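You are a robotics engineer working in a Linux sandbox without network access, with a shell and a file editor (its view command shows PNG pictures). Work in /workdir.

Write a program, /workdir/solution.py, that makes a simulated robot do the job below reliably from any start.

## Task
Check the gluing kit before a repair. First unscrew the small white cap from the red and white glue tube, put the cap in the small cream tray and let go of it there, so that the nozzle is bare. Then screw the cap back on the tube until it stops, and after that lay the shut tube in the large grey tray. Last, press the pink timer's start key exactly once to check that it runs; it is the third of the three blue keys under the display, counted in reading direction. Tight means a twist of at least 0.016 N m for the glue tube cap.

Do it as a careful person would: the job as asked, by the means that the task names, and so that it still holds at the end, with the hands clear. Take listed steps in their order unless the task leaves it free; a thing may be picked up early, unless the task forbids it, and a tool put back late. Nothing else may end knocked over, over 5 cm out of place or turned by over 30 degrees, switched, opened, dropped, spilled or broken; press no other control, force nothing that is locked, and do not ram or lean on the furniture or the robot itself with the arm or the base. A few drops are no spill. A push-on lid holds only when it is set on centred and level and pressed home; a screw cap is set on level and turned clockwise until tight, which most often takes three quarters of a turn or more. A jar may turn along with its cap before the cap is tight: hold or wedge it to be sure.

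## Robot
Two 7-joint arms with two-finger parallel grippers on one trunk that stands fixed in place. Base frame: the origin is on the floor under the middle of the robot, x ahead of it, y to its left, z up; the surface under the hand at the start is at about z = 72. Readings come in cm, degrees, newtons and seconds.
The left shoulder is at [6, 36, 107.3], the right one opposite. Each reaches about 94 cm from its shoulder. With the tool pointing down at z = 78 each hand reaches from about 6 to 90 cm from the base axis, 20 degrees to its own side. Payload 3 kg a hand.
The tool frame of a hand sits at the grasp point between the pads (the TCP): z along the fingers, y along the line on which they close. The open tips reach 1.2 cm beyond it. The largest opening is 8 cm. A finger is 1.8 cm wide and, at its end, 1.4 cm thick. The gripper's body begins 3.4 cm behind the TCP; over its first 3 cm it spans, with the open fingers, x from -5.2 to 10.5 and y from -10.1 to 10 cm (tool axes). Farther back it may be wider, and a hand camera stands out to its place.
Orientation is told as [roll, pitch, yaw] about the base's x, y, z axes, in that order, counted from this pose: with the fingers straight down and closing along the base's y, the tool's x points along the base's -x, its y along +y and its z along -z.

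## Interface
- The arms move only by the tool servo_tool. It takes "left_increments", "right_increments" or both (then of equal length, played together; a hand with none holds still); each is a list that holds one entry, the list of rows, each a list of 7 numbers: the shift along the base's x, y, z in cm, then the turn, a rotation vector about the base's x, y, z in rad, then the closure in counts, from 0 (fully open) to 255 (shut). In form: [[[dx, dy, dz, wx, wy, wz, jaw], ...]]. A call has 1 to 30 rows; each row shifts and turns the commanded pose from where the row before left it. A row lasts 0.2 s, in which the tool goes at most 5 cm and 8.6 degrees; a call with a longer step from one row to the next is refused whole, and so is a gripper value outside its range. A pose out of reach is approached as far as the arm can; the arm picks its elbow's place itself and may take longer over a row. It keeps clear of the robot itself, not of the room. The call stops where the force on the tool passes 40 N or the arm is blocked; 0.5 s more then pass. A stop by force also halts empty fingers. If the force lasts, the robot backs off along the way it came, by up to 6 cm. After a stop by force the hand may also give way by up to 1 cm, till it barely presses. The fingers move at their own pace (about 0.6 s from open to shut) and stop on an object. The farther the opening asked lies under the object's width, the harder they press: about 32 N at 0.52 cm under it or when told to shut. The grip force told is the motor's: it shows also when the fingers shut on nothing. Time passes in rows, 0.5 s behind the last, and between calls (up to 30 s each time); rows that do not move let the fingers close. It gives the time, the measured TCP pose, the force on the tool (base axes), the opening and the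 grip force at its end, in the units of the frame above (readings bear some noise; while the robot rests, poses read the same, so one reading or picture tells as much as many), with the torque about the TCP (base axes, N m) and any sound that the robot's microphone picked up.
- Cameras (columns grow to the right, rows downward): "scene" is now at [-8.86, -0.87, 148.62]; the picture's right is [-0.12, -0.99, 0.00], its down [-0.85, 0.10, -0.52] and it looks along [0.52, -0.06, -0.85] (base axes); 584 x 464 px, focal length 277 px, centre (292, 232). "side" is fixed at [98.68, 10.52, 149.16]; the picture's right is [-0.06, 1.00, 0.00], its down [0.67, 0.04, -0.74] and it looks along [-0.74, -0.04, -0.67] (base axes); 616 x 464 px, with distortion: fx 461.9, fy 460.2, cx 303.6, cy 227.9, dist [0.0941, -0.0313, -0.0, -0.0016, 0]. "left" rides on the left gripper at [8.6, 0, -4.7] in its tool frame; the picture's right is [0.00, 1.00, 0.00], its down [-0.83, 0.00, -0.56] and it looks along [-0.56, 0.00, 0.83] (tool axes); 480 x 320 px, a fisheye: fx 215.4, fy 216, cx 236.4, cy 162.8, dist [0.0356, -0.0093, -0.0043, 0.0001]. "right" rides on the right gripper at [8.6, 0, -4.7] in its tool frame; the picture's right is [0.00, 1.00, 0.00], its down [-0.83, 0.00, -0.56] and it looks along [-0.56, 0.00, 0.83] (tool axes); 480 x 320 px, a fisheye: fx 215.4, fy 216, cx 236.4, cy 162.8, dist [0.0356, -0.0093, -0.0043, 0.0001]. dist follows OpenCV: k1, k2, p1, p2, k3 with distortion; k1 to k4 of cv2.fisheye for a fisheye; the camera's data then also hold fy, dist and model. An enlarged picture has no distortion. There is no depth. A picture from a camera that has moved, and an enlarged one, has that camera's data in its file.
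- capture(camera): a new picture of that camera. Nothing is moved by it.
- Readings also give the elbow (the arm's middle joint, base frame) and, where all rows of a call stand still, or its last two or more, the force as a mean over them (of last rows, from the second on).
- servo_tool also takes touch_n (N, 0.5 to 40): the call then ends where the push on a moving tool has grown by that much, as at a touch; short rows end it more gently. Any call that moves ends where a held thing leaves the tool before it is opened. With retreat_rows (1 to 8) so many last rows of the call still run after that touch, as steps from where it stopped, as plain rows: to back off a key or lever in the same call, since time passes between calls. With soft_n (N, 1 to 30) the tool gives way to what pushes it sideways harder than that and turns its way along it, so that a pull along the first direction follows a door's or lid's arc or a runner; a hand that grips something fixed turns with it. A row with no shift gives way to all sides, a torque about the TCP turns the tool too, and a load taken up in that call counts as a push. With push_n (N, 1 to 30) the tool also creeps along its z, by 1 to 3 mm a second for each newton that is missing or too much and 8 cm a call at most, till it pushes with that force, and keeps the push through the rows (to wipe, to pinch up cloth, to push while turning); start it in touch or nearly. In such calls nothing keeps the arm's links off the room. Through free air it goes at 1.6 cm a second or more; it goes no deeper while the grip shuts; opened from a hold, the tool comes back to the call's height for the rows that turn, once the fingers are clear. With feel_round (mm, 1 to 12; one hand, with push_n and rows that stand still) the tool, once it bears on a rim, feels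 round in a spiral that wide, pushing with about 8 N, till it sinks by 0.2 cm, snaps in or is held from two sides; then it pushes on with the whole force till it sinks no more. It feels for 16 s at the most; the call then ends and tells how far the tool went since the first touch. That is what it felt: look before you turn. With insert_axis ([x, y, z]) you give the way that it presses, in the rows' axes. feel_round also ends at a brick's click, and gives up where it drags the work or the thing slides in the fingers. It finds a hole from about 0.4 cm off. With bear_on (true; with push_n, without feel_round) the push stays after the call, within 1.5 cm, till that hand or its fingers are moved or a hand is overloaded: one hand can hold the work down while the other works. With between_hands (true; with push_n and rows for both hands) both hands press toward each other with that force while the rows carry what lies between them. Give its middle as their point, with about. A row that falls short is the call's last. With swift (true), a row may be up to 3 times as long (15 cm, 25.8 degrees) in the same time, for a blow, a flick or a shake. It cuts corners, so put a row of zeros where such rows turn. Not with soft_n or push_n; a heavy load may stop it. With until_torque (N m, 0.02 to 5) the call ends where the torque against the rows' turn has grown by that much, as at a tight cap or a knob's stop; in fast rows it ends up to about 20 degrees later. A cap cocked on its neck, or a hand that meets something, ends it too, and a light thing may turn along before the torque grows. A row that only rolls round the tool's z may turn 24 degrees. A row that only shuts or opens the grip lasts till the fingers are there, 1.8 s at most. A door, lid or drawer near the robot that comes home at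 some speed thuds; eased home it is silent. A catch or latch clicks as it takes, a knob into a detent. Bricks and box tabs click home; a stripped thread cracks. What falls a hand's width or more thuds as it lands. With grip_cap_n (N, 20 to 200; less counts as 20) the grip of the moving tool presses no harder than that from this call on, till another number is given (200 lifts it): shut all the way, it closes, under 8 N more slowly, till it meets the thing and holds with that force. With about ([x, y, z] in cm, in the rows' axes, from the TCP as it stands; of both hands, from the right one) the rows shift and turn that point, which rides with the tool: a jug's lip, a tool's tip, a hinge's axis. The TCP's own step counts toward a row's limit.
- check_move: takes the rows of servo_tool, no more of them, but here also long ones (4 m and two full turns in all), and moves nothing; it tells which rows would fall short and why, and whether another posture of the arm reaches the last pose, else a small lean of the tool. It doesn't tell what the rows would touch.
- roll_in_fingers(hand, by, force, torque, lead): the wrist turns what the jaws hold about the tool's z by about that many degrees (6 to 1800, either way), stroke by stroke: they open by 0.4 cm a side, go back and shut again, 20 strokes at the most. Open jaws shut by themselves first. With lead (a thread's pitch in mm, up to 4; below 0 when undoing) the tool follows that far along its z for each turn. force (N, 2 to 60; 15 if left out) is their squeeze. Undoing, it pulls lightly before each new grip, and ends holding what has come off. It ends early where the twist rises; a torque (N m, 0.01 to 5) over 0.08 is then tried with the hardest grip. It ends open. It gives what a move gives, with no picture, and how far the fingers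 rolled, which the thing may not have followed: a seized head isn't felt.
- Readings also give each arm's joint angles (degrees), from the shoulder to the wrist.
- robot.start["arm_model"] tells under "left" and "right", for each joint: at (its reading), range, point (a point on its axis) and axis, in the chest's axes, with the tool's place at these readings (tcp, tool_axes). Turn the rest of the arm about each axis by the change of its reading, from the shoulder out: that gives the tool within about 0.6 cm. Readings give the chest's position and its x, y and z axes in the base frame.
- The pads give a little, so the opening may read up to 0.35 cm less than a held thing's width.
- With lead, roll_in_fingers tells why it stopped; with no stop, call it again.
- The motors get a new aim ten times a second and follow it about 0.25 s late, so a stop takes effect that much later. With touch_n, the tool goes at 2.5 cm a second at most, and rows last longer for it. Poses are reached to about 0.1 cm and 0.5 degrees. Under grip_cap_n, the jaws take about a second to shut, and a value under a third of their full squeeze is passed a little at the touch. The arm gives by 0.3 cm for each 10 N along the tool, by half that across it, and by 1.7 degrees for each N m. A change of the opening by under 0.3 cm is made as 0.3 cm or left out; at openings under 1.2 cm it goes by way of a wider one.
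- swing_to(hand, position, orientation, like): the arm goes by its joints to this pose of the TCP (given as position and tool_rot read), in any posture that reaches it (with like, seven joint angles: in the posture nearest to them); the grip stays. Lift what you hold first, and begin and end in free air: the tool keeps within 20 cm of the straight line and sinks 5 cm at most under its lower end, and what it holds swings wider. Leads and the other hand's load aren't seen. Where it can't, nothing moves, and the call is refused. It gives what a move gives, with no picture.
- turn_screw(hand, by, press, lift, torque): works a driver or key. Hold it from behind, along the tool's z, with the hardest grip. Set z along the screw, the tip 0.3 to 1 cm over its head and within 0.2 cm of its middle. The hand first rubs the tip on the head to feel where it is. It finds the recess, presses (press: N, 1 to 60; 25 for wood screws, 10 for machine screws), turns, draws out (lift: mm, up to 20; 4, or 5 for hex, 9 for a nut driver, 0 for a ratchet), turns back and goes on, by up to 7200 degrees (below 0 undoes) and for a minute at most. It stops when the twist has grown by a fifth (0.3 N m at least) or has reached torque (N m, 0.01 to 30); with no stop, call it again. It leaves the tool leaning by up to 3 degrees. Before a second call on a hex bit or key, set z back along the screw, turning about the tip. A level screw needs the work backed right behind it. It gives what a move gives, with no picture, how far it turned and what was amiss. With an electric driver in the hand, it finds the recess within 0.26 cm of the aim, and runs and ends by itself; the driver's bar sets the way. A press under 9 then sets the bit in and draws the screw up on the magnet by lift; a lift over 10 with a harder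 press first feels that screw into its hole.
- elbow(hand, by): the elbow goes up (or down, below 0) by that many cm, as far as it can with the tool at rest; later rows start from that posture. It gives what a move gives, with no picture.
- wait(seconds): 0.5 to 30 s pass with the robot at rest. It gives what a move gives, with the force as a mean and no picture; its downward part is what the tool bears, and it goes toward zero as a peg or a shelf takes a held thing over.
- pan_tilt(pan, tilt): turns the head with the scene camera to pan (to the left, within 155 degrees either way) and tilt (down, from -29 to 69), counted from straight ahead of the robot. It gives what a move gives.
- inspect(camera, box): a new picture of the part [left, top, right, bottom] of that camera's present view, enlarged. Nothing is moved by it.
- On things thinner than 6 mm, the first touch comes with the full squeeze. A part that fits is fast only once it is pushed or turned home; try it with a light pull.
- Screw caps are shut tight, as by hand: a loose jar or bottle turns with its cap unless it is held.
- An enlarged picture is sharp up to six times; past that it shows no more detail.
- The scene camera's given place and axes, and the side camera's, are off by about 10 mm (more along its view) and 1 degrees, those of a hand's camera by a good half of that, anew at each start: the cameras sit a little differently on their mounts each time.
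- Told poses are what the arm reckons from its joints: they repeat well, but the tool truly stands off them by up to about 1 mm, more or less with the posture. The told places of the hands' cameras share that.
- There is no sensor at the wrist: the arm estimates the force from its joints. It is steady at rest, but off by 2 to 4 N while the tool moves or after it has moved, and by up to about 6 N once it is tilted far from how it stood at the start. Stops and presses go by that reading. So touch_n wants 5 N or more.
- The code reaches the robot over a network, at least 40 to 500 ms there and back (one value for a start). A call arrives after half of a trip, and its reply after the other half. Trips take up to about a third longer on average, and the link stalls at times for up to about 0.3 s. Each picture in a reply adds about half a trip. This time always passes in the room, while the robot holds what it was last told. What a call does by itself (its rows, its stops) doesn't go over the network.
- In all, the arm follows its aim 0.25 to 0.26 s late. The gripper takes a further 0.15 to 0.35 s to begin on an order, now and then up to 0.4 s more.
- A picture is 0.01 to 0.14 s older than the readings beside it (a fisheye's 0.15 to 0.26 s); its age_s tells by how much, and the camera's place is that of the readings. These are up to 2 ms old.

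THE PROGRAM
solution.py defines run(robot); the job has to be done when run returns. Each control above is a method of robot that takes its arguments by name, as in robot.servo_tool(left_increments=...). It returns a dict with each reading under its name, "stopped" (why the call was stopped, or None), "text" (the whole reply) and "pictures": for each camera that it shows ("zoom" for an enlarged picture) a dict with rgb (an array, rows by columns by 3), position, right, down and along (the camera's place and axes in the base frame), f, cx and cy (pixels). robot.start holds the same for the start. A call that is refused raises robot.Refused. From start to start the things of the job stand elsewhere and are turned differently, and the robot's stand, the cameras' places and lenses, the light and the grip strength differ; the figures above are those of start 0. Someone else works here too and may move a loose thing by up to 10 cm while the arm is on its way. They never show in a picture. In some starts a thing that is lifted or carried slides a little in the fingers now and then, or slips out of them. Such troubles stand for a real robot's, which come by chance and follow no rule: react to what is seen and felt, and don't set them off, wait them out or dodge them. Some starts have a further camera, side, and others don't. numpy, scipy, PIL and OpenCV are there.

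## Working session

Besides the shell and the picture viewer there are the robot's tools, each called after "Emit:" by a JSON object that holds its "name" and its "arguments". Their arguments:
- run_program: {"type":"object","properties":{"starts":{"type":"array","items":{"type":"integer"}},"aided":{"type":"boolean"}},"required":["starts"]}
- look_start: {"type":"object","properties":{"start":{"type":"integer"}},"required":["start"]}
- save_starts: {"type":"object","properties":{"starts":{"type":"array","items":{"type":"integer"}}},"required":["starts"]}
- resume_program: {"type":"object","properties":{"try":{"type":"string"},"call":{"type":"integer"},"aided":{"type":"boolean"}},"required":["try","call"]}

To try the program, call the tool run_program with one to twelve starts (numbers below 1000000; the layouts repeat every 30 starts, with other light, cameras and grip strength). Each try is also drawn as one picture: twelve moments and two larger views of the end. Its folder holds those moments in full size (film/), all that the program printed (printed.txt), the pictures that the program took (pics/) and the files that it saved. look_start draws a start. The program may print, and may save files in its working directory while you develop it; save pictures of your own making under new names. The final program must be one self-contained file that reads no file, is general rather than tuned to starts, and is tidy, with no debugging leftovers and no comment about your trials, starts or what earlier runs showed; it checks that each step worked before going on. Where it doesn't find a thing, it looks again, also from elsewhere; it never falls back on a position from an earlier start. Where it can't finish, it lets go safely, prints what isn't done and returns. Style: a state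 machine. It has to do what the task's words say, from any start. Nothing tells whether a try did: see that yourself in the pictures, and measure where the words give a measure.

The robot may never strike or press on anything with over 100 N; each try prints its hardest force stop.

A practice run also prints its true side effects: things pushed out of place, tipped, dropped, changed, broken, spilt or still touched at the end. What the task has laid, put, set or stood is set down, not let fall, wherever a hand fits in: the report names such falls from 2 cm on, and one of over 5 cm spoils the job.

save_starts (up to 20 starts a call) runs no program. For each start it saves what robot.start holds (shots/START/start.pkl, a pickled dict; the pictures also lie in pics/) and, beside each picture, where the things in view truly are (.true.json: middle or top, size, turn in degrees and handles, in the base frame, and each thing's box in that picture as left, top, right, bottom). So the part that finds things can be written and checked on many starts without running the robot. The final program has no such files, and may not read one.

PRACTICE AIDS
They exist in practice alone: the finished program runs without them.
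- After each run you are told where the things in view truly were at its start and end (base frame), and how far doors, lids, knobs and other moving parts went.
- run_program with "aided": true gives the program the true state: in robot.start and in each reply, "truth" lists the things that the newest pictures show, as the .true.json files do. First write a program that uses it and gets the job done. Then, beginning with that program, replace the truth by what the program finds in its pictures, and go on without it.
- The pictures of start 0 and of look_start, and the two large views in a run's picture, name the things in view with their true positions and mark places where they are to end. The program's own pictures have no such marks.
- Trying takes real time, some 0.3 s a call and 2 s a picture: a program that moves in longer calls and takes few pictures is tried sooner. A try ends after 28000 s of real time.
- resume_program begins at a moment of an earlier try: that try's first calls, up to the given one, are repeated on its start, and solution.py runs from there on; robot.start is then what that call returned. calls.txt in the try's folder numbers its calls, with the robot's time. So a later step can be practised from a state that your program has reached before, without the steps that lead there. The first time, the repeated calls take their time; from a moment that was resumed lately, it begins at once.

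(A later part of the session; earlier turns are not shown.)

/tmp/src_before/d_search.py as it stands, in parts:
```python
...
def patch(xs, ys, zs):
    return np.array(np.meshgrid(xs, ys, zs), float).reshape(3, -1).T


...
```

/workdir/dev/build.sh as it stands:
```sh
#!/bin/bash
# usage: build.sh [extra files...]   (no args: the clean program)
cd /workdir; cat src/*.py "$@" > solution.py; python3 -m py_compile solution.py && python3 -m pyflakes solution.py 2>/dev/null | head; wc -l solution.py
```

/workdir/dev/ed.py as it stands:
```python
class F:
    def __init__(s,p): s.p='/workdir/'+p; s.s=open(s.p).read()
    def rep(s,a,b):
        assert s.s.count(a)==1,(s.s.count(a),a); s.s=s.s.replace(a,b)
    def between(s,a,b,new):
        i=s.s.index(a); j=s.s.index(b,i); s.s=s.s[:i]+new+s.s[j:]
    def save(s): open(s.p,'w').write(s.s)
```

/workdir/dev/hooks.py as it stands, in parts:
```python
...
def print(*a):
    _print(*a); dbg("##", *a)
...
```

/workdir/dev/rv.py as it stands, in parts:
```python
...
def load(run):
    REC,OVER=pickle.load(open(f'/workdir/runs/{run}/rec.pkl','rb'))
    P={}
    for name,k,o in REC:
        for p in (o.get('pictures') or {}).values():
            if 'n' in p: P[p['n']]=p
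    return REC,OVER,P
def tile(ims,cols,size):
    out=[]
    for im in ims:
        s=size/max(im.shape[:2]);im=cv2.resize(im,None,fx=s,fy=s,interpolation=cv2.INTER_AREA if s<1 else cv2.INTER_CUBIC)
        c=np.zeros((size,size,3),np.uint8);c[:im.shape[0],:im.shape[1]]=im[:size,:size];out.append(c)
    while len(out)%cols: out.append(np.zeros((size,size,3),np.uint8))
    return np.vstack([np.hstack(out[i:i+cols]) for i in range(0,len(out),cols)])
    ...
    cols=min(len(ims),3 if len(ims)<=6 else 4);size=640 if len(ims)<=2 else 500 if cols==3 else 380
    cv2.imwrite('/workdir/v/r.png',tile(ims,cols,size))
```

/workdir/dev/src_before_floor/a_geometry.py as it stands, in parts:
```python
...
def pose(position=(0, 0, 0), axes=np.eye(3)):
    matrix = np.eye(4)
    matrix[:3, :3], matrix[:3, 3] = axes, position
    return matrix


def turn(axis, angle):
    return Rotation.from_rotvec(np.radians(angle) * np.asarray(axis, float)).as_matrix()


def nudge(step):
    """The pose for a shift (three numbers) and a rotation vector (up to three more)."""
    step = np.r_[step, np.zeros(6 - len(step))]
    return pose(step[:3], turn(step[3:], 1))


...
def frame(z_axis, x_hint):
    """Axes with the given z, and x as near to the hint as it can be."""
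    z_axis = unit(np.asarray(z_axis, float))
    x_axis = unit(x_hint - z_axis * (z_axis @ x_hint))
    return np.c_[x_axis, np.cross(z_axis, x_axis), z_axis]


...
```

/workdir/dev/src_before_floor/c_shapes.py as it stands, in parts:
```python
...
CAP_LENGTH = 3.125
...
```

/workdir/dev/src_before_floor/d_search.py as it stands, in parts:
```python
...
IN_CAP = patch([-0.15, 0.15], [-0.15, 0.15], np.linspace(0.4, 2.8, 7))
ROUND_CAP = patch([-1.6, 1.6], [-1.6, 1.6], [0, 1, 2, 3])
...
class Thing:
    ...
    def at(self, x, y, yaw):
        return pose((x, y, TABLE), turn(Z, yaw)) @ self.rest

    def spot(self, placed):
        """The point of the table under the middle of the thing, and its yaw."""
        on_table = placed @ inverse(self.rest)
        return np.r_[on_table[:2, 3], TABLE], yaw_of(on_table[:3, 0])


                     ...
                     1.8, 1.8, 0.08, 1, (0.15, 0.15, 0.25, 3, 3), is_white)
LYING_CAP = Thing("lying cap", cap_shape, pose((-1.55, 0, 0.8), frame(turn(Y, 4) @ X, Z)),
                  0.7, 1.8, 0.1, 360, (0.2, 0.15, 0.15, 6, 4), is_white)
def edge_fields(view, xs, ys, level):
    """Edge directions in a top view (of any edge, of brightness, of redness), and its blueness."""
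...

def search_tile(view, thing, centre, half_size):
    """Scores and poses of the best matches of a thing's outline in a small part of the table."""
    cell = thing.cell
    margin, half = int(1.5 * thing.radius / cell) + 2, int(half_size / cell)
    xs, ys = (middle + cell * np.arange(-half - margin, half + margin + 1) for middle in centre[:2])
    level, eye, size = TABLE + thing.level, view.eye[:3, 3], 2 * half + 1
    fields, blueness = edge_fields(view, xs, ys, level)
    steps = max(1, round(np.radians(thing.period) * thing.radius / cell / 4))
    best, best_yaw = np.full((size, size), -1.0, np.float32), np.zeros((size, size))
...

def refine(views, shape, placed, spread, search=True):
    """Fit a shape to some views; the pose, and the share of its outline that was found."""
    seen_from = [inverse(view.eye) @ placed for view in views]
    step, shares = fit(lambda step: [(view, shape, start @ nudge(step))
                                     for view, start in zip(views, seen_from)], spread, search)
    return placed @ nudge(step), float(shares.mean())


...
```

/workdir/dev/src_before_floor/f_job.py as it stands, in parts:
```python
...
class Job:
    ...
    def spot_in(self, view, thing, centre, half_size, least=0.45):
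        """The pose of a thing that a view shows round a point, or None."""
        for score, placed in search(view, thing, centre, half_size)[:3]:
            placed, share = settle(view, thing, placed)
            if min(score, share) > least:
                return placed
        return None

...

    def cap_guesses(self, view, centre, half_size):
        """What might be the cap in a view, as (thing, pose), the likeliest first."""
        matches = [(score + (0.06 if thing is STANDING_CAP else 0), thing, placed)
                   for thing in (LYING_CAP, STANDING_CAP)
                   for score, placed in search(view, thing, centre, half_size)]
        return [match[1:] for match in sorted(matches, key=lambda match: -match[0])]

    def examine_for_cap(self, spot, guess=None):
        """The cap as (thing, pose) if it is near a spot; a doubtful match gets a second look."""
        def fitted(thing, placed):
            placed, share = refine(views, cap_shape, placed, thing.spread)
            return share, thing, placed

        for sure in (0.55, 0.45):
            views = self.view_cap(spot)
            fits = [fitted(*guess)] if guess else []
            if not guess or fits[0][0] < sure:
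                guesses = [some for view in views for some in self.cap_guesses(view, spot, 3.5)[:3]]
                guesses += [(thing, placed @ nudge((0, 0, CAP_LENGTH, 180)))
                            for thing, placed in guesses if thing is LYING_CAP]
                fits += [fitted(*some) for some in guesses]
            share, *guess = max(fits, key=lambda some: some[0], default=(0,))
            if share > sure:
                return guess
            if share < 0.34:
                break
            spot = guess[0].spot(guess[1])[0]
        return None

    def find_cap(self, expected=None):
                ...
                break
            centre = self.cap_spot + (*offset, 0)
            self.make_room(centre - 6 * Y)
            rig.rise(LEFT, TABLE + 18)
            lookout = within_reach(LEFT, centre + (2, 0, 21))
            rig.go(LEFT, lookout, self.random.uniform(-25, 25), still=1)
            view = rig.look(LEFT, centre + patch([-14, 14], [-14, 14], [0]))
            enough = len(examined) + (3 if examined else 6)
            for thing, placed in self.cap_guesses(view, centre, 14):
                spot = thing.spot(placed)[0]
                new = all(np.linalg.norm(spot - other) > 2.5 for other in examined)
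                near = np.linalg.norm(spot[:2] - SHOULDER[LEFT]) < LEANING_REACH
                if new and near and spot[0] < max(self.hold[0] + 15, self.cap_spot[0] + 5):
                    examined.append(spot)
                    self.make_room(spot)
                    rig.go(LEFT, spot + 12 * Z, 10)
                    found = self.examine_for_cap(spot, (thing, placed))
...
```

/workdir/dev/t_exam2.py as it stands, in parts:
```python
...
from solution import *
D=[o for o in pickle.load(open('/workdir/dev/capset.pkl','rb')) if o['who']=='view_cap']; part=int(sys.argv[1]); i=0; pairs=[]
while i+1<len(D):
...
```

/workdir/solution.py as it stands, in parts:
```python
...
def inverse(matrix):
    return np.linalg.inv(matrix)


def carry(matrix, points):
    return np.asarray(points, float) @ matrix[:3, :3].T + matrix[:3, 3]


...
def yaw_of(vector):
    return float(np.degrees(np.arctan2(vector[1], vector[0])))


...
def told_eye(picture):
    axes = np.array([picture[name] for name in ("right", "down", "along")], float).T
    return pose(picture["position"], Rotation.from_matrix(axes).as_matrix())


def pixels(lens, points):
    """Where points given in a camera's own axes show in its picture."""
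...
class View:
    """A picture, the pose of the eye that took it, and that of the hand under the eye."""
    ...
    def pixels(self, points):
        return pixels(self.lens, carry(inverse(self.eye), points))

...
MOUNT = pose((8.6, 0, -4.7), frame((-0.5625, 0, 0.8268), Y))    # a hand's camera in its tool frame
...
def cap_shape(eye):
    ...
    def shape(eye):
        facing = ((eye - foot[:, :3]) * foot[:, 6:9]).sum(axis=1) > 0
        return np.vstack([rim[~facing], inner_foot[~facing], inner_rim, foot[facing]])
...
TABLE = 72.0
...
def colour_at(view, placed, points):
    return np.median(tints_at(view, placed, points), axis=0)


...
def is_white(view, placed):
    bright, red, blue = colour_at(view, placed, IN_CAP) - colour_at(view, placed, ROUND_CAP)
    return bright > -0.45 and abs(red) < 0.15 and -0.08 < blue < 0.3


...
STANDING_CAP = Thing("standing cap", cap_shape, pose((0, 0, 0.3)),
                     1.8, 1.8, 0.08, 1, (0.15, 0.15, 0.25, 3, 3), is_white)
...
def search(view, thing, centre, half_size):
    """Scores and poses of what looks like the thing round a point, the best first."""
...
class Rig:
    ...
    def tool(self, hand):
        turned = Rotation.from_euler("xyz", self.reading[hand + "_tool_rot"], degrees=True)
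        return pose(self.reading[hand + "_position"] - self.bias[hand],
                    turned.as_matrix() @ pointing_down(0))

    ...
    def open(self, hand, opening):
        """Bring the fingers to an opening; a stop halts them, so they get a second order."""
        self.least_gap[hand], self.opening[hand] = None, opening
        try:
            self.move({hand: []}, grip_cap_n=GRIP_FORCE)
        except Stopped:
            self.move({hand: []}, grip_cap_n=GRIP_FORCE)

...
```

```bash
cd /workdir; cat > /tmp/p.py <<'E'
import sys; sys.path.insert(0,'/workdir/dev')
from ed import F
d=F('src/d_search.py')
d.rep("pose((-1.55, 0, 0.8), frame(turn(Y, 4) @ X, Z))","pose((-1.55, 0, 0.9), frame(turn(Y, 7) @ X, Z))")
d.rep('''    def spot(self, placed):''','''    def reversed(self, placed):
        """The thing at the same spot, the other way round."""
        spot, yaw = self.spot(placed)
        return self.at(*spot[:2], yaw + 180)

    def spot(self, placed):''')
d.save()
f=F('src/f_job.py')
f.rep('''                guesses += [(thing, placed @ nudge((0, 0, CAP_LENGTH, 180)))
                            for thing, placed in guesses if thing is LYING_CAP]
                fits += [fitted(*some) for some in guesses]
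            share, *guess = max(fits, key=lambda some: some[0], default=(0,))
            if share > sure:
''','''                guesses += [(thing, thing.reversed(placed))
                            for thing, placed in guesses if thing is LYING_CAP]
                fits += [fitted(*some) for some in guesses]
            if not fits:
                break
            share, *guess = fitted(*max(fits, key=lambda some: some[0])[1:])
            if share > sure:
''')
f.save()
E
python3 /tmp/p.py; dev/build.sh; sed -i 's/placed @ nudge((0, 0, CAP_LENGTH, 180))/thing.reversed(placed)/' dev/t_exam.py dev/t_exam2.py
(python3 dev/t_exam2.py 0 > /tmp/f0 & python3 dev/t_exam2.py 1 > /tmp/f1; wait); cat /tmp/f0 /tmp/f1 | sort -V | awk '{d=substr($2,2)+0; s=substr($5,2)+0; if (d<4.5 || s>0.3) print}' | cut -d'|' -f1,2; cat dev/t_rank.py
```

```text
1877 solution.py
023/15 d0.3 T97 l s0.81 e0.09 a  11 t 97 | l s0.81 e0.09 a  11 t 97 
023/20 d0.2 T97 l s0.68 e0.15 a  11 t 97 | l s0.68 e0.15 a  11 t 97 
024/22 d0.1 T97 l s0.70 e0.02 a  11 t 97 | l s0.70 e0.02 a  11 t 97 
024/26 d0.3 T97 l s0.57 e0.07 a  13 t 98 | l s0.57 e0.07 a  13 t 98 
038/20 d0.3 T97 l s0.60 e0.25 a  11 t 97 | l s0.60 e0.25 a  11 t 97 
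038/28 d1.0 T97 l s0.80 e0.10 a  12 t 96 | l s0.81 e0.09 a  12 t 96 
038/34 d1.0 T97 l s0.84 e0.01 a  12 t 97 | l s0.84 e0.01 a  12 t 97 
038/38 d1.5 T97 l s0.58 e0.20 a  13 t 98 | l s0.66 e0.16 a  11 t 95 
038/44 d0.4 T97 l s0.80 e0.12 a  12 t 96 | l s0.80 e0.11 a  12 t 96 
038/48 d0.4 T97 l s0.73 e0.14 a  12 t 97 | l s0.74 e0.13 a  12 t 96 
045/5 d0.2 T97 l s0.78 e0.19 a -12 t 97 | l s0.78 e0.19 a -12 t 97 
045/10 d0.1 T97 l s0.62 e0.09 a -12 t 99 | l s0.63 e0.09 a -11 t 99 
045/16 d0.6 T97 l s0.71 e0.13 a -12 t 97 | l s0.72 e0.13 a -12 t 98 
045/21 d0.2 T97 l s0.48 e0.19 a -12 t 98 | l s0.48 e0.20 a -12 t 98 
045/23 d0.2 T97 l s0.61 e0.18 a -12 t 98 | l s0.61 e0.17 a -12 t 98 
045/28 d0.4 T97 l s0.64 e0.16 a -12 t 97 | l s0.65 e0.16 a -12 t 97 
045/31 d1.7 T97 l s0.70 e0.14 a   0 t 97 | l s0.70 e0.13 a   0 t 97 
045/38 d0.1 T97 l s0.83 e0.15 a   0 t 97 | l s0.83 e0.15 a   0 t 97 
045/41 d1.3 T97 l s0.57 e0.05 a  11 t 97 | l s0.57 e0.05 a  11 t 97 
045/48 d0.3 T97 l s0.50 e0.18 a -11 t 99 | l s0.50 e0.18 a -11 t 99 
045/50 d0.2 T97 l s0.58 e0.15 a -12 t 97 | l s0.59 e0.15 a -12 t 97 
045/56 d0.1 T97 l s0.80 e0.09 a -12 t 96 | l s0.80 e0.09 a -12 t 96 
045/59 d1.4 T97 l s0.60 e0.04 a  11 t 97 | l s0.60 e0.04 a  11 t 97 
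045/63 d0.7 T97 l s0.70 e0.05 a  12 t 98 | l s0.70 e0.05 a  12 t 98 
045/67 d0.8 T97 l s0.72 e0.06 a  11 t 97 | l s0.72 e0.06 a  11 t 97 
045/73 d0.7 T97 l s0.68 e0.11 a  12 t 98 | l s0.67 e0.11 a  12 t 98 
045/79 d0.4 T98 l s0.64 e0.12 a  -1 t 94 | l s0.64 e0.12 a  -1 t 94 
045/91 d1.0 T97 l s0.71 e0.07 a  -1 t 96 | l s0.71 e0.07 a  -1 t 96 
045/93 d0.3 T97 l s0.62 e0.10 a   0 t 97 | l s0.62 e0.10 a   0 t 97 
045/101 d0.2 T97 l s0.59 e0.07 a  -1 t 96 | l s0.65 e0.12 a  -1 t 95 
045/103 d0.1 T97 l s0.73 e0.10 a  -0 t 97 | l s0.73 e0.10 a  -0 t 97 
045/111 d0.3 T97 l s0.35 e1.09 a  13 t 99 | l s0.36 e1.09 a  13 t 99 
045/113 d4.0 T97 l s0.37 e1.07 a  20 t102 | l s0.38 e1.05 a  21 t103 
045/117 d4.4 T97 l s0.83 e0.10 a -11 t 97 | l s0.83 e0.10 a -11 t 97 
045/121 d1.5 T97 l s0.66 e0.10 a   0 t 97 | l s0.67 e0.10 a   0 t 97 
045/129 d1.2 T97 l s0.27 e1.24 a -69 t 98 | l s0.24 e1.43 a -63 t 96 
045/154 d14.8 T97 l s0.31 e16.09 a  70 t 91 | l s0.30 e16.09 a  70 t 90 
045/175 d29.5 T97 l s0.38 e29.87 a  28 t 96 | l s0.43 e29.96 a  28 t 97 
import sys,pickle; sys.path.insert(0,'/workdir')
from solution import *
D=pickle.load(open('/workdir/dev/capset.pkl','rb')); kind=sys.argv[1]; res=[]; rng=np.random.default_rng(0)
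for o in D:
    if o['who']!=kind: continue
    p=o['pic']; tool=told_eye(p)@inverse(MOUNT); view=View(p,tool@o['mount'],tool); c=np.array(o['cap']['centre'])
    uv=view.pixels([c])[0]; H,W=view.rgb.shape[:2]
    if not (0.12*W<uv[0]<0.88*W and 0.12*H<uv[1]<0.88*H): continue
    centre=np.r_[tool[:2,3]-((2,0) if kind=='find_cap' else (0,0)),TABLE]; half=14 if kind=='find_cap' else 3.5
    if abs(c-centre)[:2].max()>half-0.5: continue
    if kind=='view_cap' and rng.random()>0.45: continue
    job=Job.__new__(Job); t=o['tray']; job.where={CREAM_TRAY.name:CREAM_TRAY.at(*(t['centre'][:2]+rng.normal(0,0.12,2)),t['yaw']+rng.normal(0,0.7))}
    if o['grey']: t=o['grey']; job.where[GREY_TRAY.name]=GREY_TRAY.at(*(t['centre'][:2]+rng.normal(0,0.25,2)),t['yaw']+rng.normal(0,0.7))
    g=job.cap_guesses(view,centre,half); rank=99; lying=o['cap']['tilt']>45
    for i,(thing,placed) in enumerate(g):
        near=np.linalg.norm(carry(placed,1.3*Z)[:2]-c[:2])<(1.3 if kind=='find_cap' else 0.8)
        if near and (kind=='find_cap' or ((thing is LYING_CAP)==lying and (not lying or abs(wrap(yaw_of(placed[:3,2])-o['cap']['yaw']-90,-90,180))<20))): rank=i; break
    res.append(rank)
    if rank>2: print(f"{o['run']}/{o['n']}:{rank}",end=' ')
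r=np.array(res); print('\n',kind,len(r),'rank0',(r==0).sum(),'<3',(r<3).sum(),'<6',(r<6).sum(),'none',(r==99).sum())
```

```bash
cd /workdir; cat > dev/t_show.py <<'E'
import sys,pickle,time; sys.path.insert(0,'/workdir'); sys.path.insert(0,'/workdir/dev')
from solution import *
from rv import tile
D={(o['run'],o['n']):o for o in pickle.load(open('/workdir/dev/capset.pkl','rb'))}; ims=[]
for a in sys.argv[1:]:
    run,n=a.split('/'); o=D[run,int(n)]
    view=View(o['pic'],told_eye(o['pic'])@inverse(MOUNT)@o['mount'],told_eye(o['pic'])@inverse(MOUNT))
    spot=np.r_[view.tool[:2,3],TABLE]; im=view.rgb[:,:,::-1].copy()
    m=[(s,th,p) for th in (LYING_CAP,STANDING_CAP) for s,p in search(view,th,spot,3.5)]
    m.sort(key=lambda x:-x[0]-0.06*(x[1] is STANDING_CAP))
    print(a,[(th.name[0],round(s,2),round(float(np.linalg.norm(carry(p,1.56*Z)[:2]-o['cap']['centre'][:2])),1),round(yaw_of(p[:3,2]))) for s,th,p in m[:5]],o['cap']['yaw'])
    for (s,th,p),col in zip(m,((0,255,0),(0,255,255),(0,0,255))):
        rows=cap_shape(carry(inverse(p),view.eye[:3,3]))
        for u,v in view.pixels(carry(p,rows[:,:3])): cv2.circle(im,(int(u),int(v)),2,col,-1)
    cv2.putText(im,a,(4,16),0,.55,(0,255,255),2); ims.append(im)
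cv2.imwrite('/workdir/v/r.png',tile(ims,4,380))
E
python3 dev/t_show.py 045/111 045/112 045/113 045/114 045/129 045/130 045/175 045/176
```

```text
045/111 [('l', 0.75, 0.3, 0), ('s', 0.62, 1.3, 0), ('l', 0.66, 3.6, 26), ('s', 0.57, 4.2, 0), ('s', 0.52, 3.0, 0)] -77.0
045/112 [('l', 0.65, 1.2, -154), ('l', 0.56, 0.3, -26), ('l', 0.51, 1.5, -51), ('l', 0.41, 0.9, -154), ('l', 0.41, 1.2, -64)] -77.0
045/113 [('l', 0.61, 1.3, -154), ('l', 0.59, 3.7, 13), ('s', 0.5, 3.9, 0), ('l', 0.53, 0.3, -26), ('l', 0.52, 3.2, -77)] -77.0
045/114 [('l', 0.65, 4.1, -90), ('l', 0.51, 1.0, 13), ('l', 0.48, 0.2, -167), ('l', 0.41, 1.2, -77), ('l', 0.4, 2.7, -90)] -77.0
045/129 [('s', 0.7, 0.8, 0), ('l', 0.64, 0.5, 13), ('l', 0.61, 1.4, 13), ('s', 0.54, 0.3, 0), ('s', 0.51, 1.3, 0)] 81.0
045/130 [('l', 0.72, 0.7, -13), ('l', 0.62, 1.4, -77), ('l', 0.6, 0.3, 167), ('l', 0.58, 1.4, -51), ('s', 0.51, 1.9, 0)] 81.0
045/175 [('l', 0.73, 30.2, 0), ('s', 0.56, 29.4, 0), ('s', 0.54, 29.4, 0), ('s', 0.54, 28.0, 0), ('s', 0.46, 28.8, 0)] 81.0
045/176 [('l', 0.79, 29.7, -77), ('l', 0.67, 29.9, 26), ('s', 0.59, 30.0, 0), ('l', 0.62, 32.9, 167), ('l', 0.59, 30.7, 103)] 81.0
```

View /workdir/v/r.png

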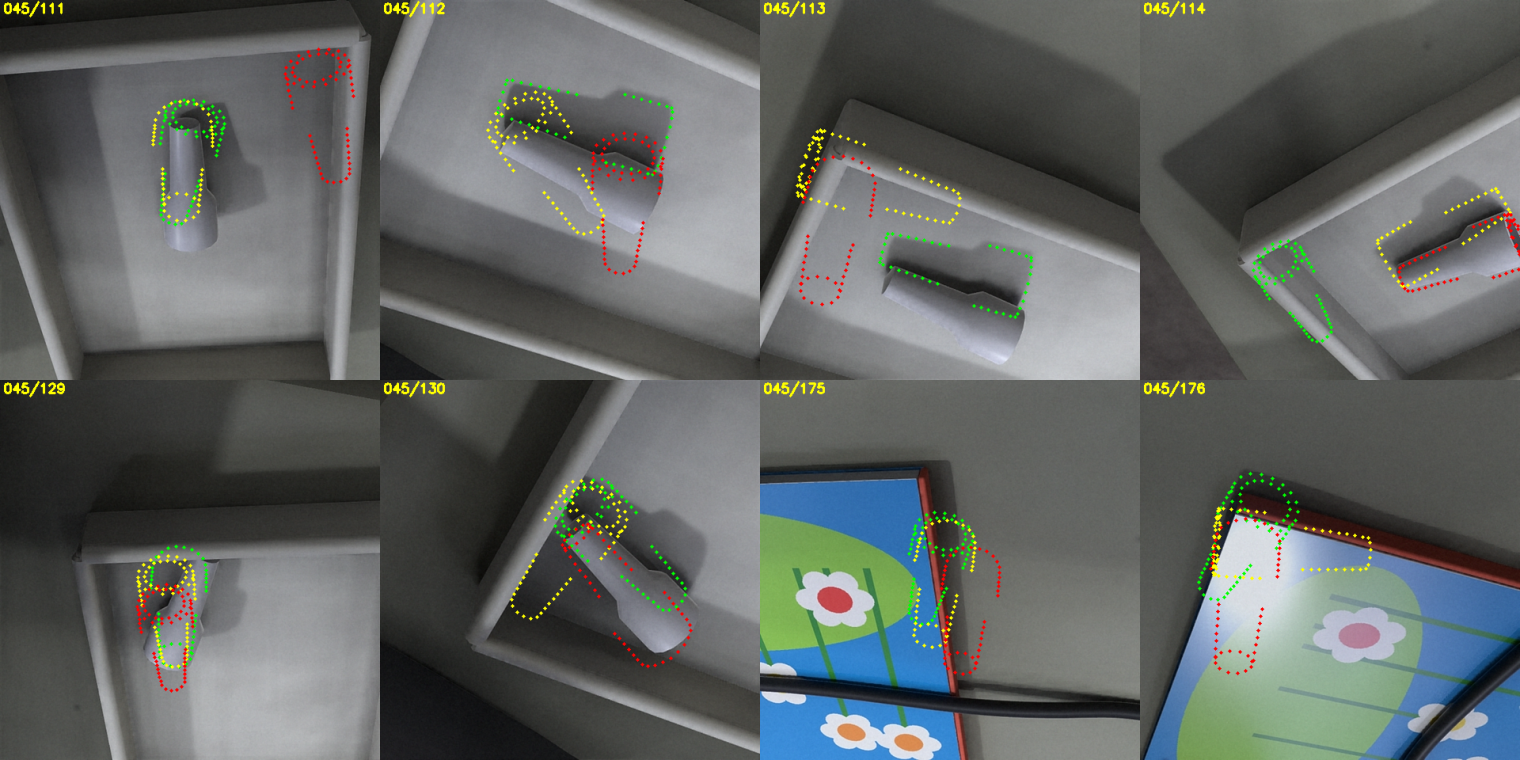

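```bash
cd /workdir; cat > /tmp/p.py <<'E'
import sys; sys.path.insert(0,'/workdir/dev')
from ed import F
d=F('src/d_search.py')
d.between("def search_tile(","def refine(",'''def match_scores(view, thing, centre, half, yaws):
    """How well a thing's outline matches a view, at each yaw and in each cell round a centre."""
    cell, size = thing.cell, 2 * half + 1
    margin = int(1.5 * thing.radius / cell) + 2
    xs, ys = (middle + cell * np.arange(-half - margin, half + margin + 1) for middle in centre[:2])
    level, eye = TABLE + thing.level, view.eye[:3, 3]
    fields, blueness = edge_fields(view, xs, ys, level)
    scores = np.zeros((len(yaws), size, size), np.float32)
    for score, yaw in zip(scores, yaws):
        placed = thing.at(centre[0], centre[1], yaw)
        rows = thing.shape(carry(inverse(placed), eye))

        def cast(points):
            rays = carry(placed, points) - eye
            flat = eye + rays * (level - eye[2]) / rays[:, 2:] - centre
            return (flat[:, 0] + 1j * flat[:, 1]) / cell

        def windows(spots):
            """For each spot, the part of a field that it covers as the thing is moved about."""
            corners = np.rint(np.c_[spots.imag, spots.real]).clip(-margin, margin).astype(int)
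            return [np.s_[row:row + size, column:column + size] for row, column in corners + margin]

        spots = cast(rows[:, :3])
        normals = 1j * (cast(rows[:, :3] + 0.01 * rows[:, 3:6]) - spots)
        way_out = cast(rows[:, :3] + 0.01 * rows[:, 6:9]) - spots
        normals *= np.sign((normals.conj() * way_out).real + 1e-12) / (abs(normals) + 1e-12)
        sign = rows[:, 9] + rows[:, 10]
        wanted = np.where(sign == 0, normals ** 2, -2 * sign * normals)
        kinds = (abs(rows[:, 9]) + 2 * abs(rows[:, 10])).astype(int)
        for window, kind, direction in zip(windows(spots), kinds, wanted.tolist()):
            for field, weight in zip(fields[kind], (direction.real, direction.imag)):
                score += weight / len(rows) * field[window]
        if thing.shape is cap_shape:        # its cool white tells it from shadows and cream rims
            inside, outside = (np.mean([blueness[window] for window in windows(cast(points))], 0)
                               for points in (IN_CAP, ROUND_CAP))
            score += 4 * (inside - outside).clip(-0.03, 0.07)
    return scores


def search_tile(views, thing, centre, half_size):
    """Scores and poses of the best matches of a thing's outline in a small part of the table."""
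    half = int(half_size / thing.cell)
    steps = max(1, round(np.radians(thing.period) * thing.radius / thing.cell / 4))
    yaws = np.arange(steps) * thing.period / steps
    scores = np.mean([match_scores(view, thing, centre, half, yaws) for view in views], axis=0)
    best, found = scores.max(axis=0), []
    for _ in range(6):
        row, column = np.unravel_index(best.argmax(), best.shape)
        x, y = centre[:2] + thing.cell * (np.array([column, row]) - half)
        yaw = yaws[scores[:, row, column].argmax()]
        found.append((float(best[row, column]), thing.at(x, y, yaw)))
        cv2.circle(best, (int(column), int(row)), int(0.5 * thing.radius / thing.cell), -1, -1)
    return found


def search(views, thing, centre, half_size):
    """Scores and poses of what looks like the thing round a point, the best first."""
    largest = 0.17 * (views[0].eye[2, 3] - TABLE) * (2 if thing.level < 1 else 1)
    half_size = np.broadcast_to(half_size, 2)
    counts = np.ceil(half_size / largest).astype(int)
    xs, ys = (middle + half * ((2 * np.arange(count) + 1) / count - 1)
              for middle, half, count in zip(centre, half_size, counts))
    found = [match for tile in patch(xs, ys, [TABLE])
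             for match in search_tile(views, thing, tile, max(half_size / counts))]
    found.sort(key=lambda match: -match[0])
    return [match for match in found[:24] if thing.looks_right(views[0], match[1])]


''')
d.save()
f=F('src/f_job.py')
f.rep("in search(view, thing, centre, half_size)[:3]","in search([view], thing, centre, half_size)[:3]")
f.rep('''    def cap_guesses(self, view, centre, half_size):
        """What might be the cap in a view, as''','''    def cap_guesses(self, views, centre, half_size):
        """What might be the cap in some views, as''')
f.rep("for score, placed in search(view, thing, centre, half_size)]","for score, placed in search(views, thing, centre, half_size)]")
f.rep("self.cap_guesses(view, centre, 14)","self.cap_guesses([view], centre, 14)")
f.save()
E
python3 /tmp/p.py; dev/build.sh
cat > dev/t_exam3.py <<'E'
import sys,pickle,time; sys.path.insert(0,'/workdir')
from solution import *
D=[o for o in pickle.load(open('/workdir/dev/capset.pkl','rb')) if o['who']=='view_cap']; part=int(sys.argv[1]); i=0; pairs=[]
while i+1<len(D):
    a,b=D[i],D[i+1]
    if b['n']==a['n']+1 and np.linalg.norm((told_eye(a['pic'])@inverse(MOUNT)-told_eye(b['pic'])@inverse(MOUNT))[:3,3])<0.5: pairs.append((a,b)); i+=2
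    else: i+=1
for a,b in pairs[part::2]:
    views=[View(o['pic'],told_eye(o['pic'])@inverse(MOUNT)@o['mount'],told_eye(o['pic'])@inverse(MOUNT)) for o in(a,b)]
    spot=np.r_[views[0].tool[:2,3],TABLE]; c=np.array(a['cap']['centre']); d=np.linalg.norm((c-spot)[:2])
    if d>4.5: continue
    job=Job.__new__(Job); job.where={}
    def fitted(thing, placed):
        placed, share = refine(views, cap_shape, placed, thing.spread); return share, thing, placed
    def show(gs):
        fits=[]
        for k,(thing,placed) in enumerate(gs):
            fits.append((fitted(thing,placed),str(k)))
            if thing is LYING_CAP: fits.append((fitted(thing,thing.reversed(placed)),str(k)+'r'))
        if not fits: return 'none'
        top=max(f[0][0] for f in fits); (share,thing,placed),k=[f for f in fits if f[0][0]>top-0.03][0]
        return f"{k:2} {thing.name[0]} s{share:.2f} e{np.linalg.norm(carry(placed,1.56*Z)[:2]-c[:2]):.2f}"
    print(f"{a['run']}/{a['n']} d{d:.1f} T{a['cap']['tilt']}",show(job.cap_guesses(views,spot,3.5)[:6]),'|',show([g for v in views for g in job.cap_guesses([v],spot,3.5)[:3]]))
E
(python3 dev/t_exam3.py 0 > /tmp/f0 & python3 dev/t_exam3.py 1 > /tmp/f1; wait); cat /tmp/f0 /tmp/f1 | sort -V
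```

```text
1882 solution.py
022/16 d0.1 T1 1  s s0.58 e0.09 | 2  s s0.58 e0.09
022/16 d0.2 T0 0  s s0.63 e0.08 | 0  s s0.63 e0.08
022/17 d2.3 T0 0  s s0.45 e0.06 | 4  s s0.46 e0.06
022/20 d0.1 T0 0  s s0.70 e0.08 | 1  s s0.70 e0.08
022/21 d0.2 T0 1  s s0.67 e0.19 | 1  s s0.68 e0.18
022/22 d0.2 T0 2  s s0.70 e0.14 | 1  s s0.70 e0.14
022/23 d4.3 T0 0  s s0.54 e0.22 | 0  s s0.33 e0.29
022/25 d0.3 T0 0  s s0.88 e0.16 | 2  s s0.88 e0.17
022/27 d0.2 T0 1  s s0.60 e0.16 | 1  s s0.60 e0.16
023/15 d0.3 T97 0  l s0.81 e0.09 | 0r l s0.81 e0.09
023/16 d0.1 T0 0  s s0.65 e0.12 | 2  s s0.65 e0.12
023/20 d0.1 T0 0  s s0.68 e0.06 | 0  s s0.68 e0.06
023/20 d0.2 T97 0  l s0.68 e0.15 | 0  l s0.68 e0.15
023/27 d0.1 T0 2  s s0.55 e0.04 | 1  s s0.55 e0.04
023/29 d0.0 T0 0  s s0.57 e0.08 | 0  s s0.58 e0.08
024/15 d0.0 T0 2  s s0.59 e0.09 | 0  s s0.58 e0.09
024/15 d0.2 T3 0  s s0.60 e0.21 | 1  s s0.60 e0.21
024/20 d0.1 T0 1  s s0.62 e0.07 | 1  s s0.62 e0.07
024/22 d0.1 T97 0  l s0.70 e0.02 | 0  l s0.70 e0.02
024/23 d0.2 T0 0  s s0.63 e0.15 | 1  s s0.64 e0.15
024/26 d0.3 T97 0  l s0.57 e0.07 | 0  l s0.57 e0.07
026/15 d0.0 T0 0  s s0.68 e0.08 | 1  s s0.68 e0.08
034/15 d0.1 T0 2  s s0.60 e0.12 | 1  s s0.60 e0.12
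038/16 d0.0 T0 2  s s0.56 e0.04 | 1  s s0.57 e0.04
038/17 d0.3 T0 2  s s0.61 e0.12 | 1  s s0.61 e0.11
038/20 d0.3 T97 0  l s0.60 e0.25 | 0  l s0.60 e0.24
038/28 d1.0 T97 0  l s0.81 e0.09 | 3  l s0.80 e0.10
038/34 d1.0 T97 0  l s0.84 e0.01 | 0  l s0.84 e0.01
038/38 d1.5 T97 0  l s0.66 e0.16 | 4  l s0.58 e0.20
038/44 d0.4 T97 0  l s0.80 e0.12 | 0  l s0.80 e0.12
038/48 d0.4 T97 0  l s0.73 e0.19 | 0  l s0.72 e0.20
045/5 d0.2 T97 0r l s0.78 e0.19 | 1r l s0.78 e0.19
045/10 d0.1 T97 0  l s0.62 e0.09 | 0  l s0.62 e0.09
045/16 d0.6 T97 0  l s0.71 e0.13 | 0  l s0.71 e0.13
045/21 d0.2 T97 0  l s0.48 e0.20 | 0  l s0.48 e0.19
045/23 d0.2 T97 0  l s0.61 e0.18 | 0  l s0.61 e0.18
045/28 d0.4 T97 0  l s0.64 e0.16 | 0  l s0.64 e0.16
045/31 d1.7 T97 0  l s0.70 e0.14 | 0  l s0.70 e0.14
045/38 d0.1 T97 0  l s0.83 e0.15 | 0  l s0.83 e0.15
045/41 d1.3 T97 0  l s0.57 e0.05 | 0  l s0.57 e0.05
045/48 d0.3 T97 0  l s0.50 e0.18 | 0  l s0.50 e0.18
045/50 d0.2 T97 0  l s0.58 e0.15 | 0  l s0.58 e0.15
045/56 d0.1 T97 0  l s0.80 e0.09 | 2r l s0.79 e0.09
045/59 d1.4 T97 0  l s0.60 e0.04 | 0  l s0.60 e0.04
045/63 d0.7 T97 0  l s0.70 e0.05 | 0  l s0.70 e0.05
045/67 d0.8 T97 0  l s0.72 e0.06 | 0  l s0.72 e0.06
045/73 d0.7 T97 0  l s0.67 e0.11 | 0r l s0.68 e0.11
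045/79 d0.4 T98 0  l s0.64 e0.12 | 0r l s0.63 e0.12
045/82 d0.5 T0 0  s s0.77 e0.09 | 1  s s0.77 e0.09
045/91 d1.0 T97 2  l s0.23 e2.73 | 0r l s0.71 e0.07
045/93 d0.3 T97 0  l s0.62 e0.10 | 3  l s0.62 e0.10
045/101 d0.2 T97 2  l s0.20 e0.71 | 0r l s0.59 e0.07
045/103 d0.1 T97 0  l s0.73 e0.10 | 3  l s0.73 e0.10
045/111 d0.3 T97 2  l s0.35 e1.09 | 2r l s0.34 e4.16
045/113 d4.0 T97 3  l s0.63 e0.11 | 0  l s0.37 e1.07
045/117 d4.4 T97 0  l s0.83 e0.10 | 0  l s0.83 e0.10
045/121 d1.5 T97 0  l s0.66 e0.10 | 0  l s0.66 e0.10
045/129 d1.2 T97 0  l s0.71 e0.12 | 4r l s0.27 e1.24
```

```bash
cd /workdir; cat > /tmp/t.py <<'E'
import sys,pickle,time; sys.path.insert(0,'/workdir')
from solution import *
import solution
D={(o['run'],o['n']):o for o in pickle.load(open('/workdir/dev/capset.pkl','rb'))}
for n in (91,101,111,93):
    a,b=D['045',n],D['045',n+1]
    views=[View(o['pic'],told_eye(o['pic'])@inverse(MOUNT)@o['mount'],told_eye(o['pic'])@inverse(MOUNT)) for o in(a,b)]
    spot=np.r_[views[0].tool[:2,3],TABLE]; c=np.array(a['cap']['centre'])
    yaws=np.arange(28)*360/28
    S=[match_scores(v,LYING_CAP,spot,35,yaws) for v in views]
    r,k=np.rint((c-spot)[[1,0]]/0.1).astype(int)+35
    for s in S+[sum(S)/2]:
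        w=s[:,r-4:r+5,k-4:k+5]; i=np.unravel_index(w[15].argmax(),(9,9))
        print(n,'true %.2f'%w[15].max(),i,'near',w.max(axis=(1,2)).round(2)[[13,14,15,16,17,0,1,2]],'max %.2f'%s.max(), yaws[np.unravel_index(s.argmax(),s.shape)[0]].round())
    print([(th.name[0],round(s,2),round(float(np.linalg.norm(carry(p,1.56*Z)[:2]-c[:2])),1),round(yaw_of(p[:3,2])),bool(is_white(views[0],p))) for th in (LYING_CAP,) for s,p in search_tile(views,th,spot,3.5)])
    p=LYING_CAP.at(c[0]-0.1,c[1],193); print([ (colour_at(v, p, IN_CAP) - colour_at(v, p, ROUND_CAP)).round(3) for v in views])
E
python3 /tmp/t.py
```

```text
91 true 0.52 (np.int64(5), np.int64(7)) near [0.4  0.49 0.52 0.39 0.31 0.71 0.62 0.45] max 0.71 0.0
91 true 0.46 (np.int64(8), np.int64(1)) near [0.32 0.36 0.46 0.49 0.43 0.44 0.33 0.31] max 0.64 206.0
91 true 0.44 (np.int64(5), np.int64(3)) near [0.31 0.4  0.44 0.4  0.34 0.51 0.43 0.34] max 0.53 347.0
[('l', 0.53, 0.3, -13, True), ('l', 0.44, 0.7, -13, True), ('l', 0.44, 0.8, -167, False), ('l', 0.41, 2.7, 13, True), ('l', 0.37, 1.6, -26, True), ('l', 0.34, 3.8, 26, True)]
[array([ 0.108, -0.006,  0.05 ], dtype=float32), array([-0.17 , -0.007,  0.023], dtype=float32)]
101 true 0.55 (np.int64(5), np.int64(7)) near [0.35 0.52 0.55 0.44 0.32 0.83 0.76 0.58] max 0.83 0.0
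101 true 0.49 (np.int64(8), np.int64(2)) near [0.29 0.36 0.49 0.5  0.45 0.46 0.37 0.32] max 0.65 206.0
101 true 0.45 (np.int64(4), np.int64(6)) near [0.29 0.42 0.45 0.43 0.38 0.58 0.5  0.41] max 0.60 347.0
[('l', 0.6, 0.3, -13, True), ('l', 0.45, 1.4, -26, True), ('l', 0.44, 0.8, 13, True), ('l', 0.39, 3.1, 13, True), ('l', 0.38, 2.9, 0, True), ('l', 0.35, 0.9, -154, True)]
[array([ 0.109, -0.004,  0.053], dtype=float32), array([-0.133, -0.005,  0.029], dtype=float32)]
111 true 0.53 (np.int64(5), np.int64(7)) near [0.34 0.5  0.53 0.45 0.33 0.75 0.67 0.53] max 0.75 0.0
111 true 0.49 (np.int64(8), np.int64(2)) near [0.29 0.36 0.49 0.49 0.45 0.48 0.36 0.3 ] max 0.63 206.0
111 true 0.44 (np.int64(4), np.int64(4)) near [0.28 0.42 0.44 0.41 0.37 0.55 0.46 0.38] max 0.57 347.0
[('l', 0.57, 0.2, -13, True), ('l', 0.44, 1.5, -26, True), ('l', 0.41, 1.1, -154, True), ('l', 0.39, 2.9, 0, True), ('l', 0.38, 3.2, 13, True), ('l', 0.35, 0.7, 0, True)]
[array([ 0.132, -0.005,  0.054], dtype=float32), array([-0.105, -0.003,  0.037], dtype=float32)]
93 true 0.52 (np.int64(8), np.int64(0)) near [0.31 0.37 0.52 0.49 0.46 0.46 0.37 0.34] max 0.64 206.0
93 true 0.70 (np.int64(4), np.int64(5)) near [0.28 0.53 0.7  0.69 0.45 0.46 0.49 0.5 ] max 0.70 193.0
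93 true 0.53 (np.int64(4), np.int64(5)) near [0.24 0.37 0.53 0.53 0.38 0.4  0.37 0.41] max 0.53 193.0
[('l', 0.53, 0.2, -167, True), ('l', 0.42, 1.2, -154, True), ('l', 0.37, 1.4, -51, True), ('l', 0.37, 1.0, -154, True), ('l', 0.34, 3.4, -90, True), ('l', 0.34, 3.8, -90, True)]
[array([-0.152,  0.007,  0.037], dtype=float32), array([ 0.005, -0.003,  0.031], dtype=float32)]
```

```bash
cd /workdir; sed -i 's/job.cap_guesses(view,centre,half)/job.cap_guesses([view],centre,half)/' dev/t_rank.py; python3 dev/t_rank.py find_cap
cat > /tmp/p.py <<'E'
import sys; sys.path.insert(0,'/workdir/dev')
from ed import F
d=F('src/d_search.py')
d.rep("        wanted = np.where(sign == 0, normals ** 2, -2 * sign * normals)\n","        wanted = np.where(sign == 0, normals ** 2, -(1 if is_cap else 2) * sign * normals)\n")
d.rep("    level, eye = TABLE + thing.level, view.eye[:3, 3]\n","    level, eye, is_cap = TABLE + thing.level, view.eye[:3, 3], thing.shape is cap_shape\n")
d.rep("        if thing.shape is cap_shape:        # its","        if is_cap:      # its")
d.save()
E
python3 /tmp/p.py; dev/build.sh; python3 dev/t_rank.py find_cap
(python3 dev/t_exam3.py 0 > /tmp/g0 & python3 dev/t_exam3.py 1 > /tmp/g1; wait); cat /tmp/g0 /tmp/g1 | sort -V | grep -v ' 0  [ls] s0.[5-9].*| [0-9]r\? \+[ls] s0.[5-9]'
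```

```text
045/2:4 045/98:3 045/108:3 
 find_cap 24 rank0 17 <3 21 <6 24 none 0
1882 solution.py
022/14:3 045/98:5 
 find_cap 24 rank0 18 <3 22 <6 24 none 0
022/17 d2.3 T0 0  s s0.45 e0.06 | 2  s s0.45 e0.06
022/23 d4.3 T0 0  s s0.54 e0.22 | 0  s s0.33 e0.29
023/27 d0.1 T0 1  s s0.55 e0.04 | 1  s s0.55 e0.04
024/15 d0.0 T0 1  s s0.59 e0.09 | 0  s s0.58 e0.09
045/21 d0.2 T97 0  l s0.48 e0.20 | 0  l s0.48 e0.19
045/48 d0.3 T97 0  l s0.49 e0.18 | 4  l s0.49 e0.18
045/91 d1.0 T97 0  l s0.71 e0.08 | 3  l s0.39 e1.07
045/101 d0.2 T97 0r l s0.60 e0.07 | 1r l s0.59 e0.07
045/111 d0.3 T97 0  l s0.69 e0.12 | 5  l s0.42 e0.24
045/113 d4.0 T97 3  l s0.63 e0.11 | 5r l s0.63 e0.11
```

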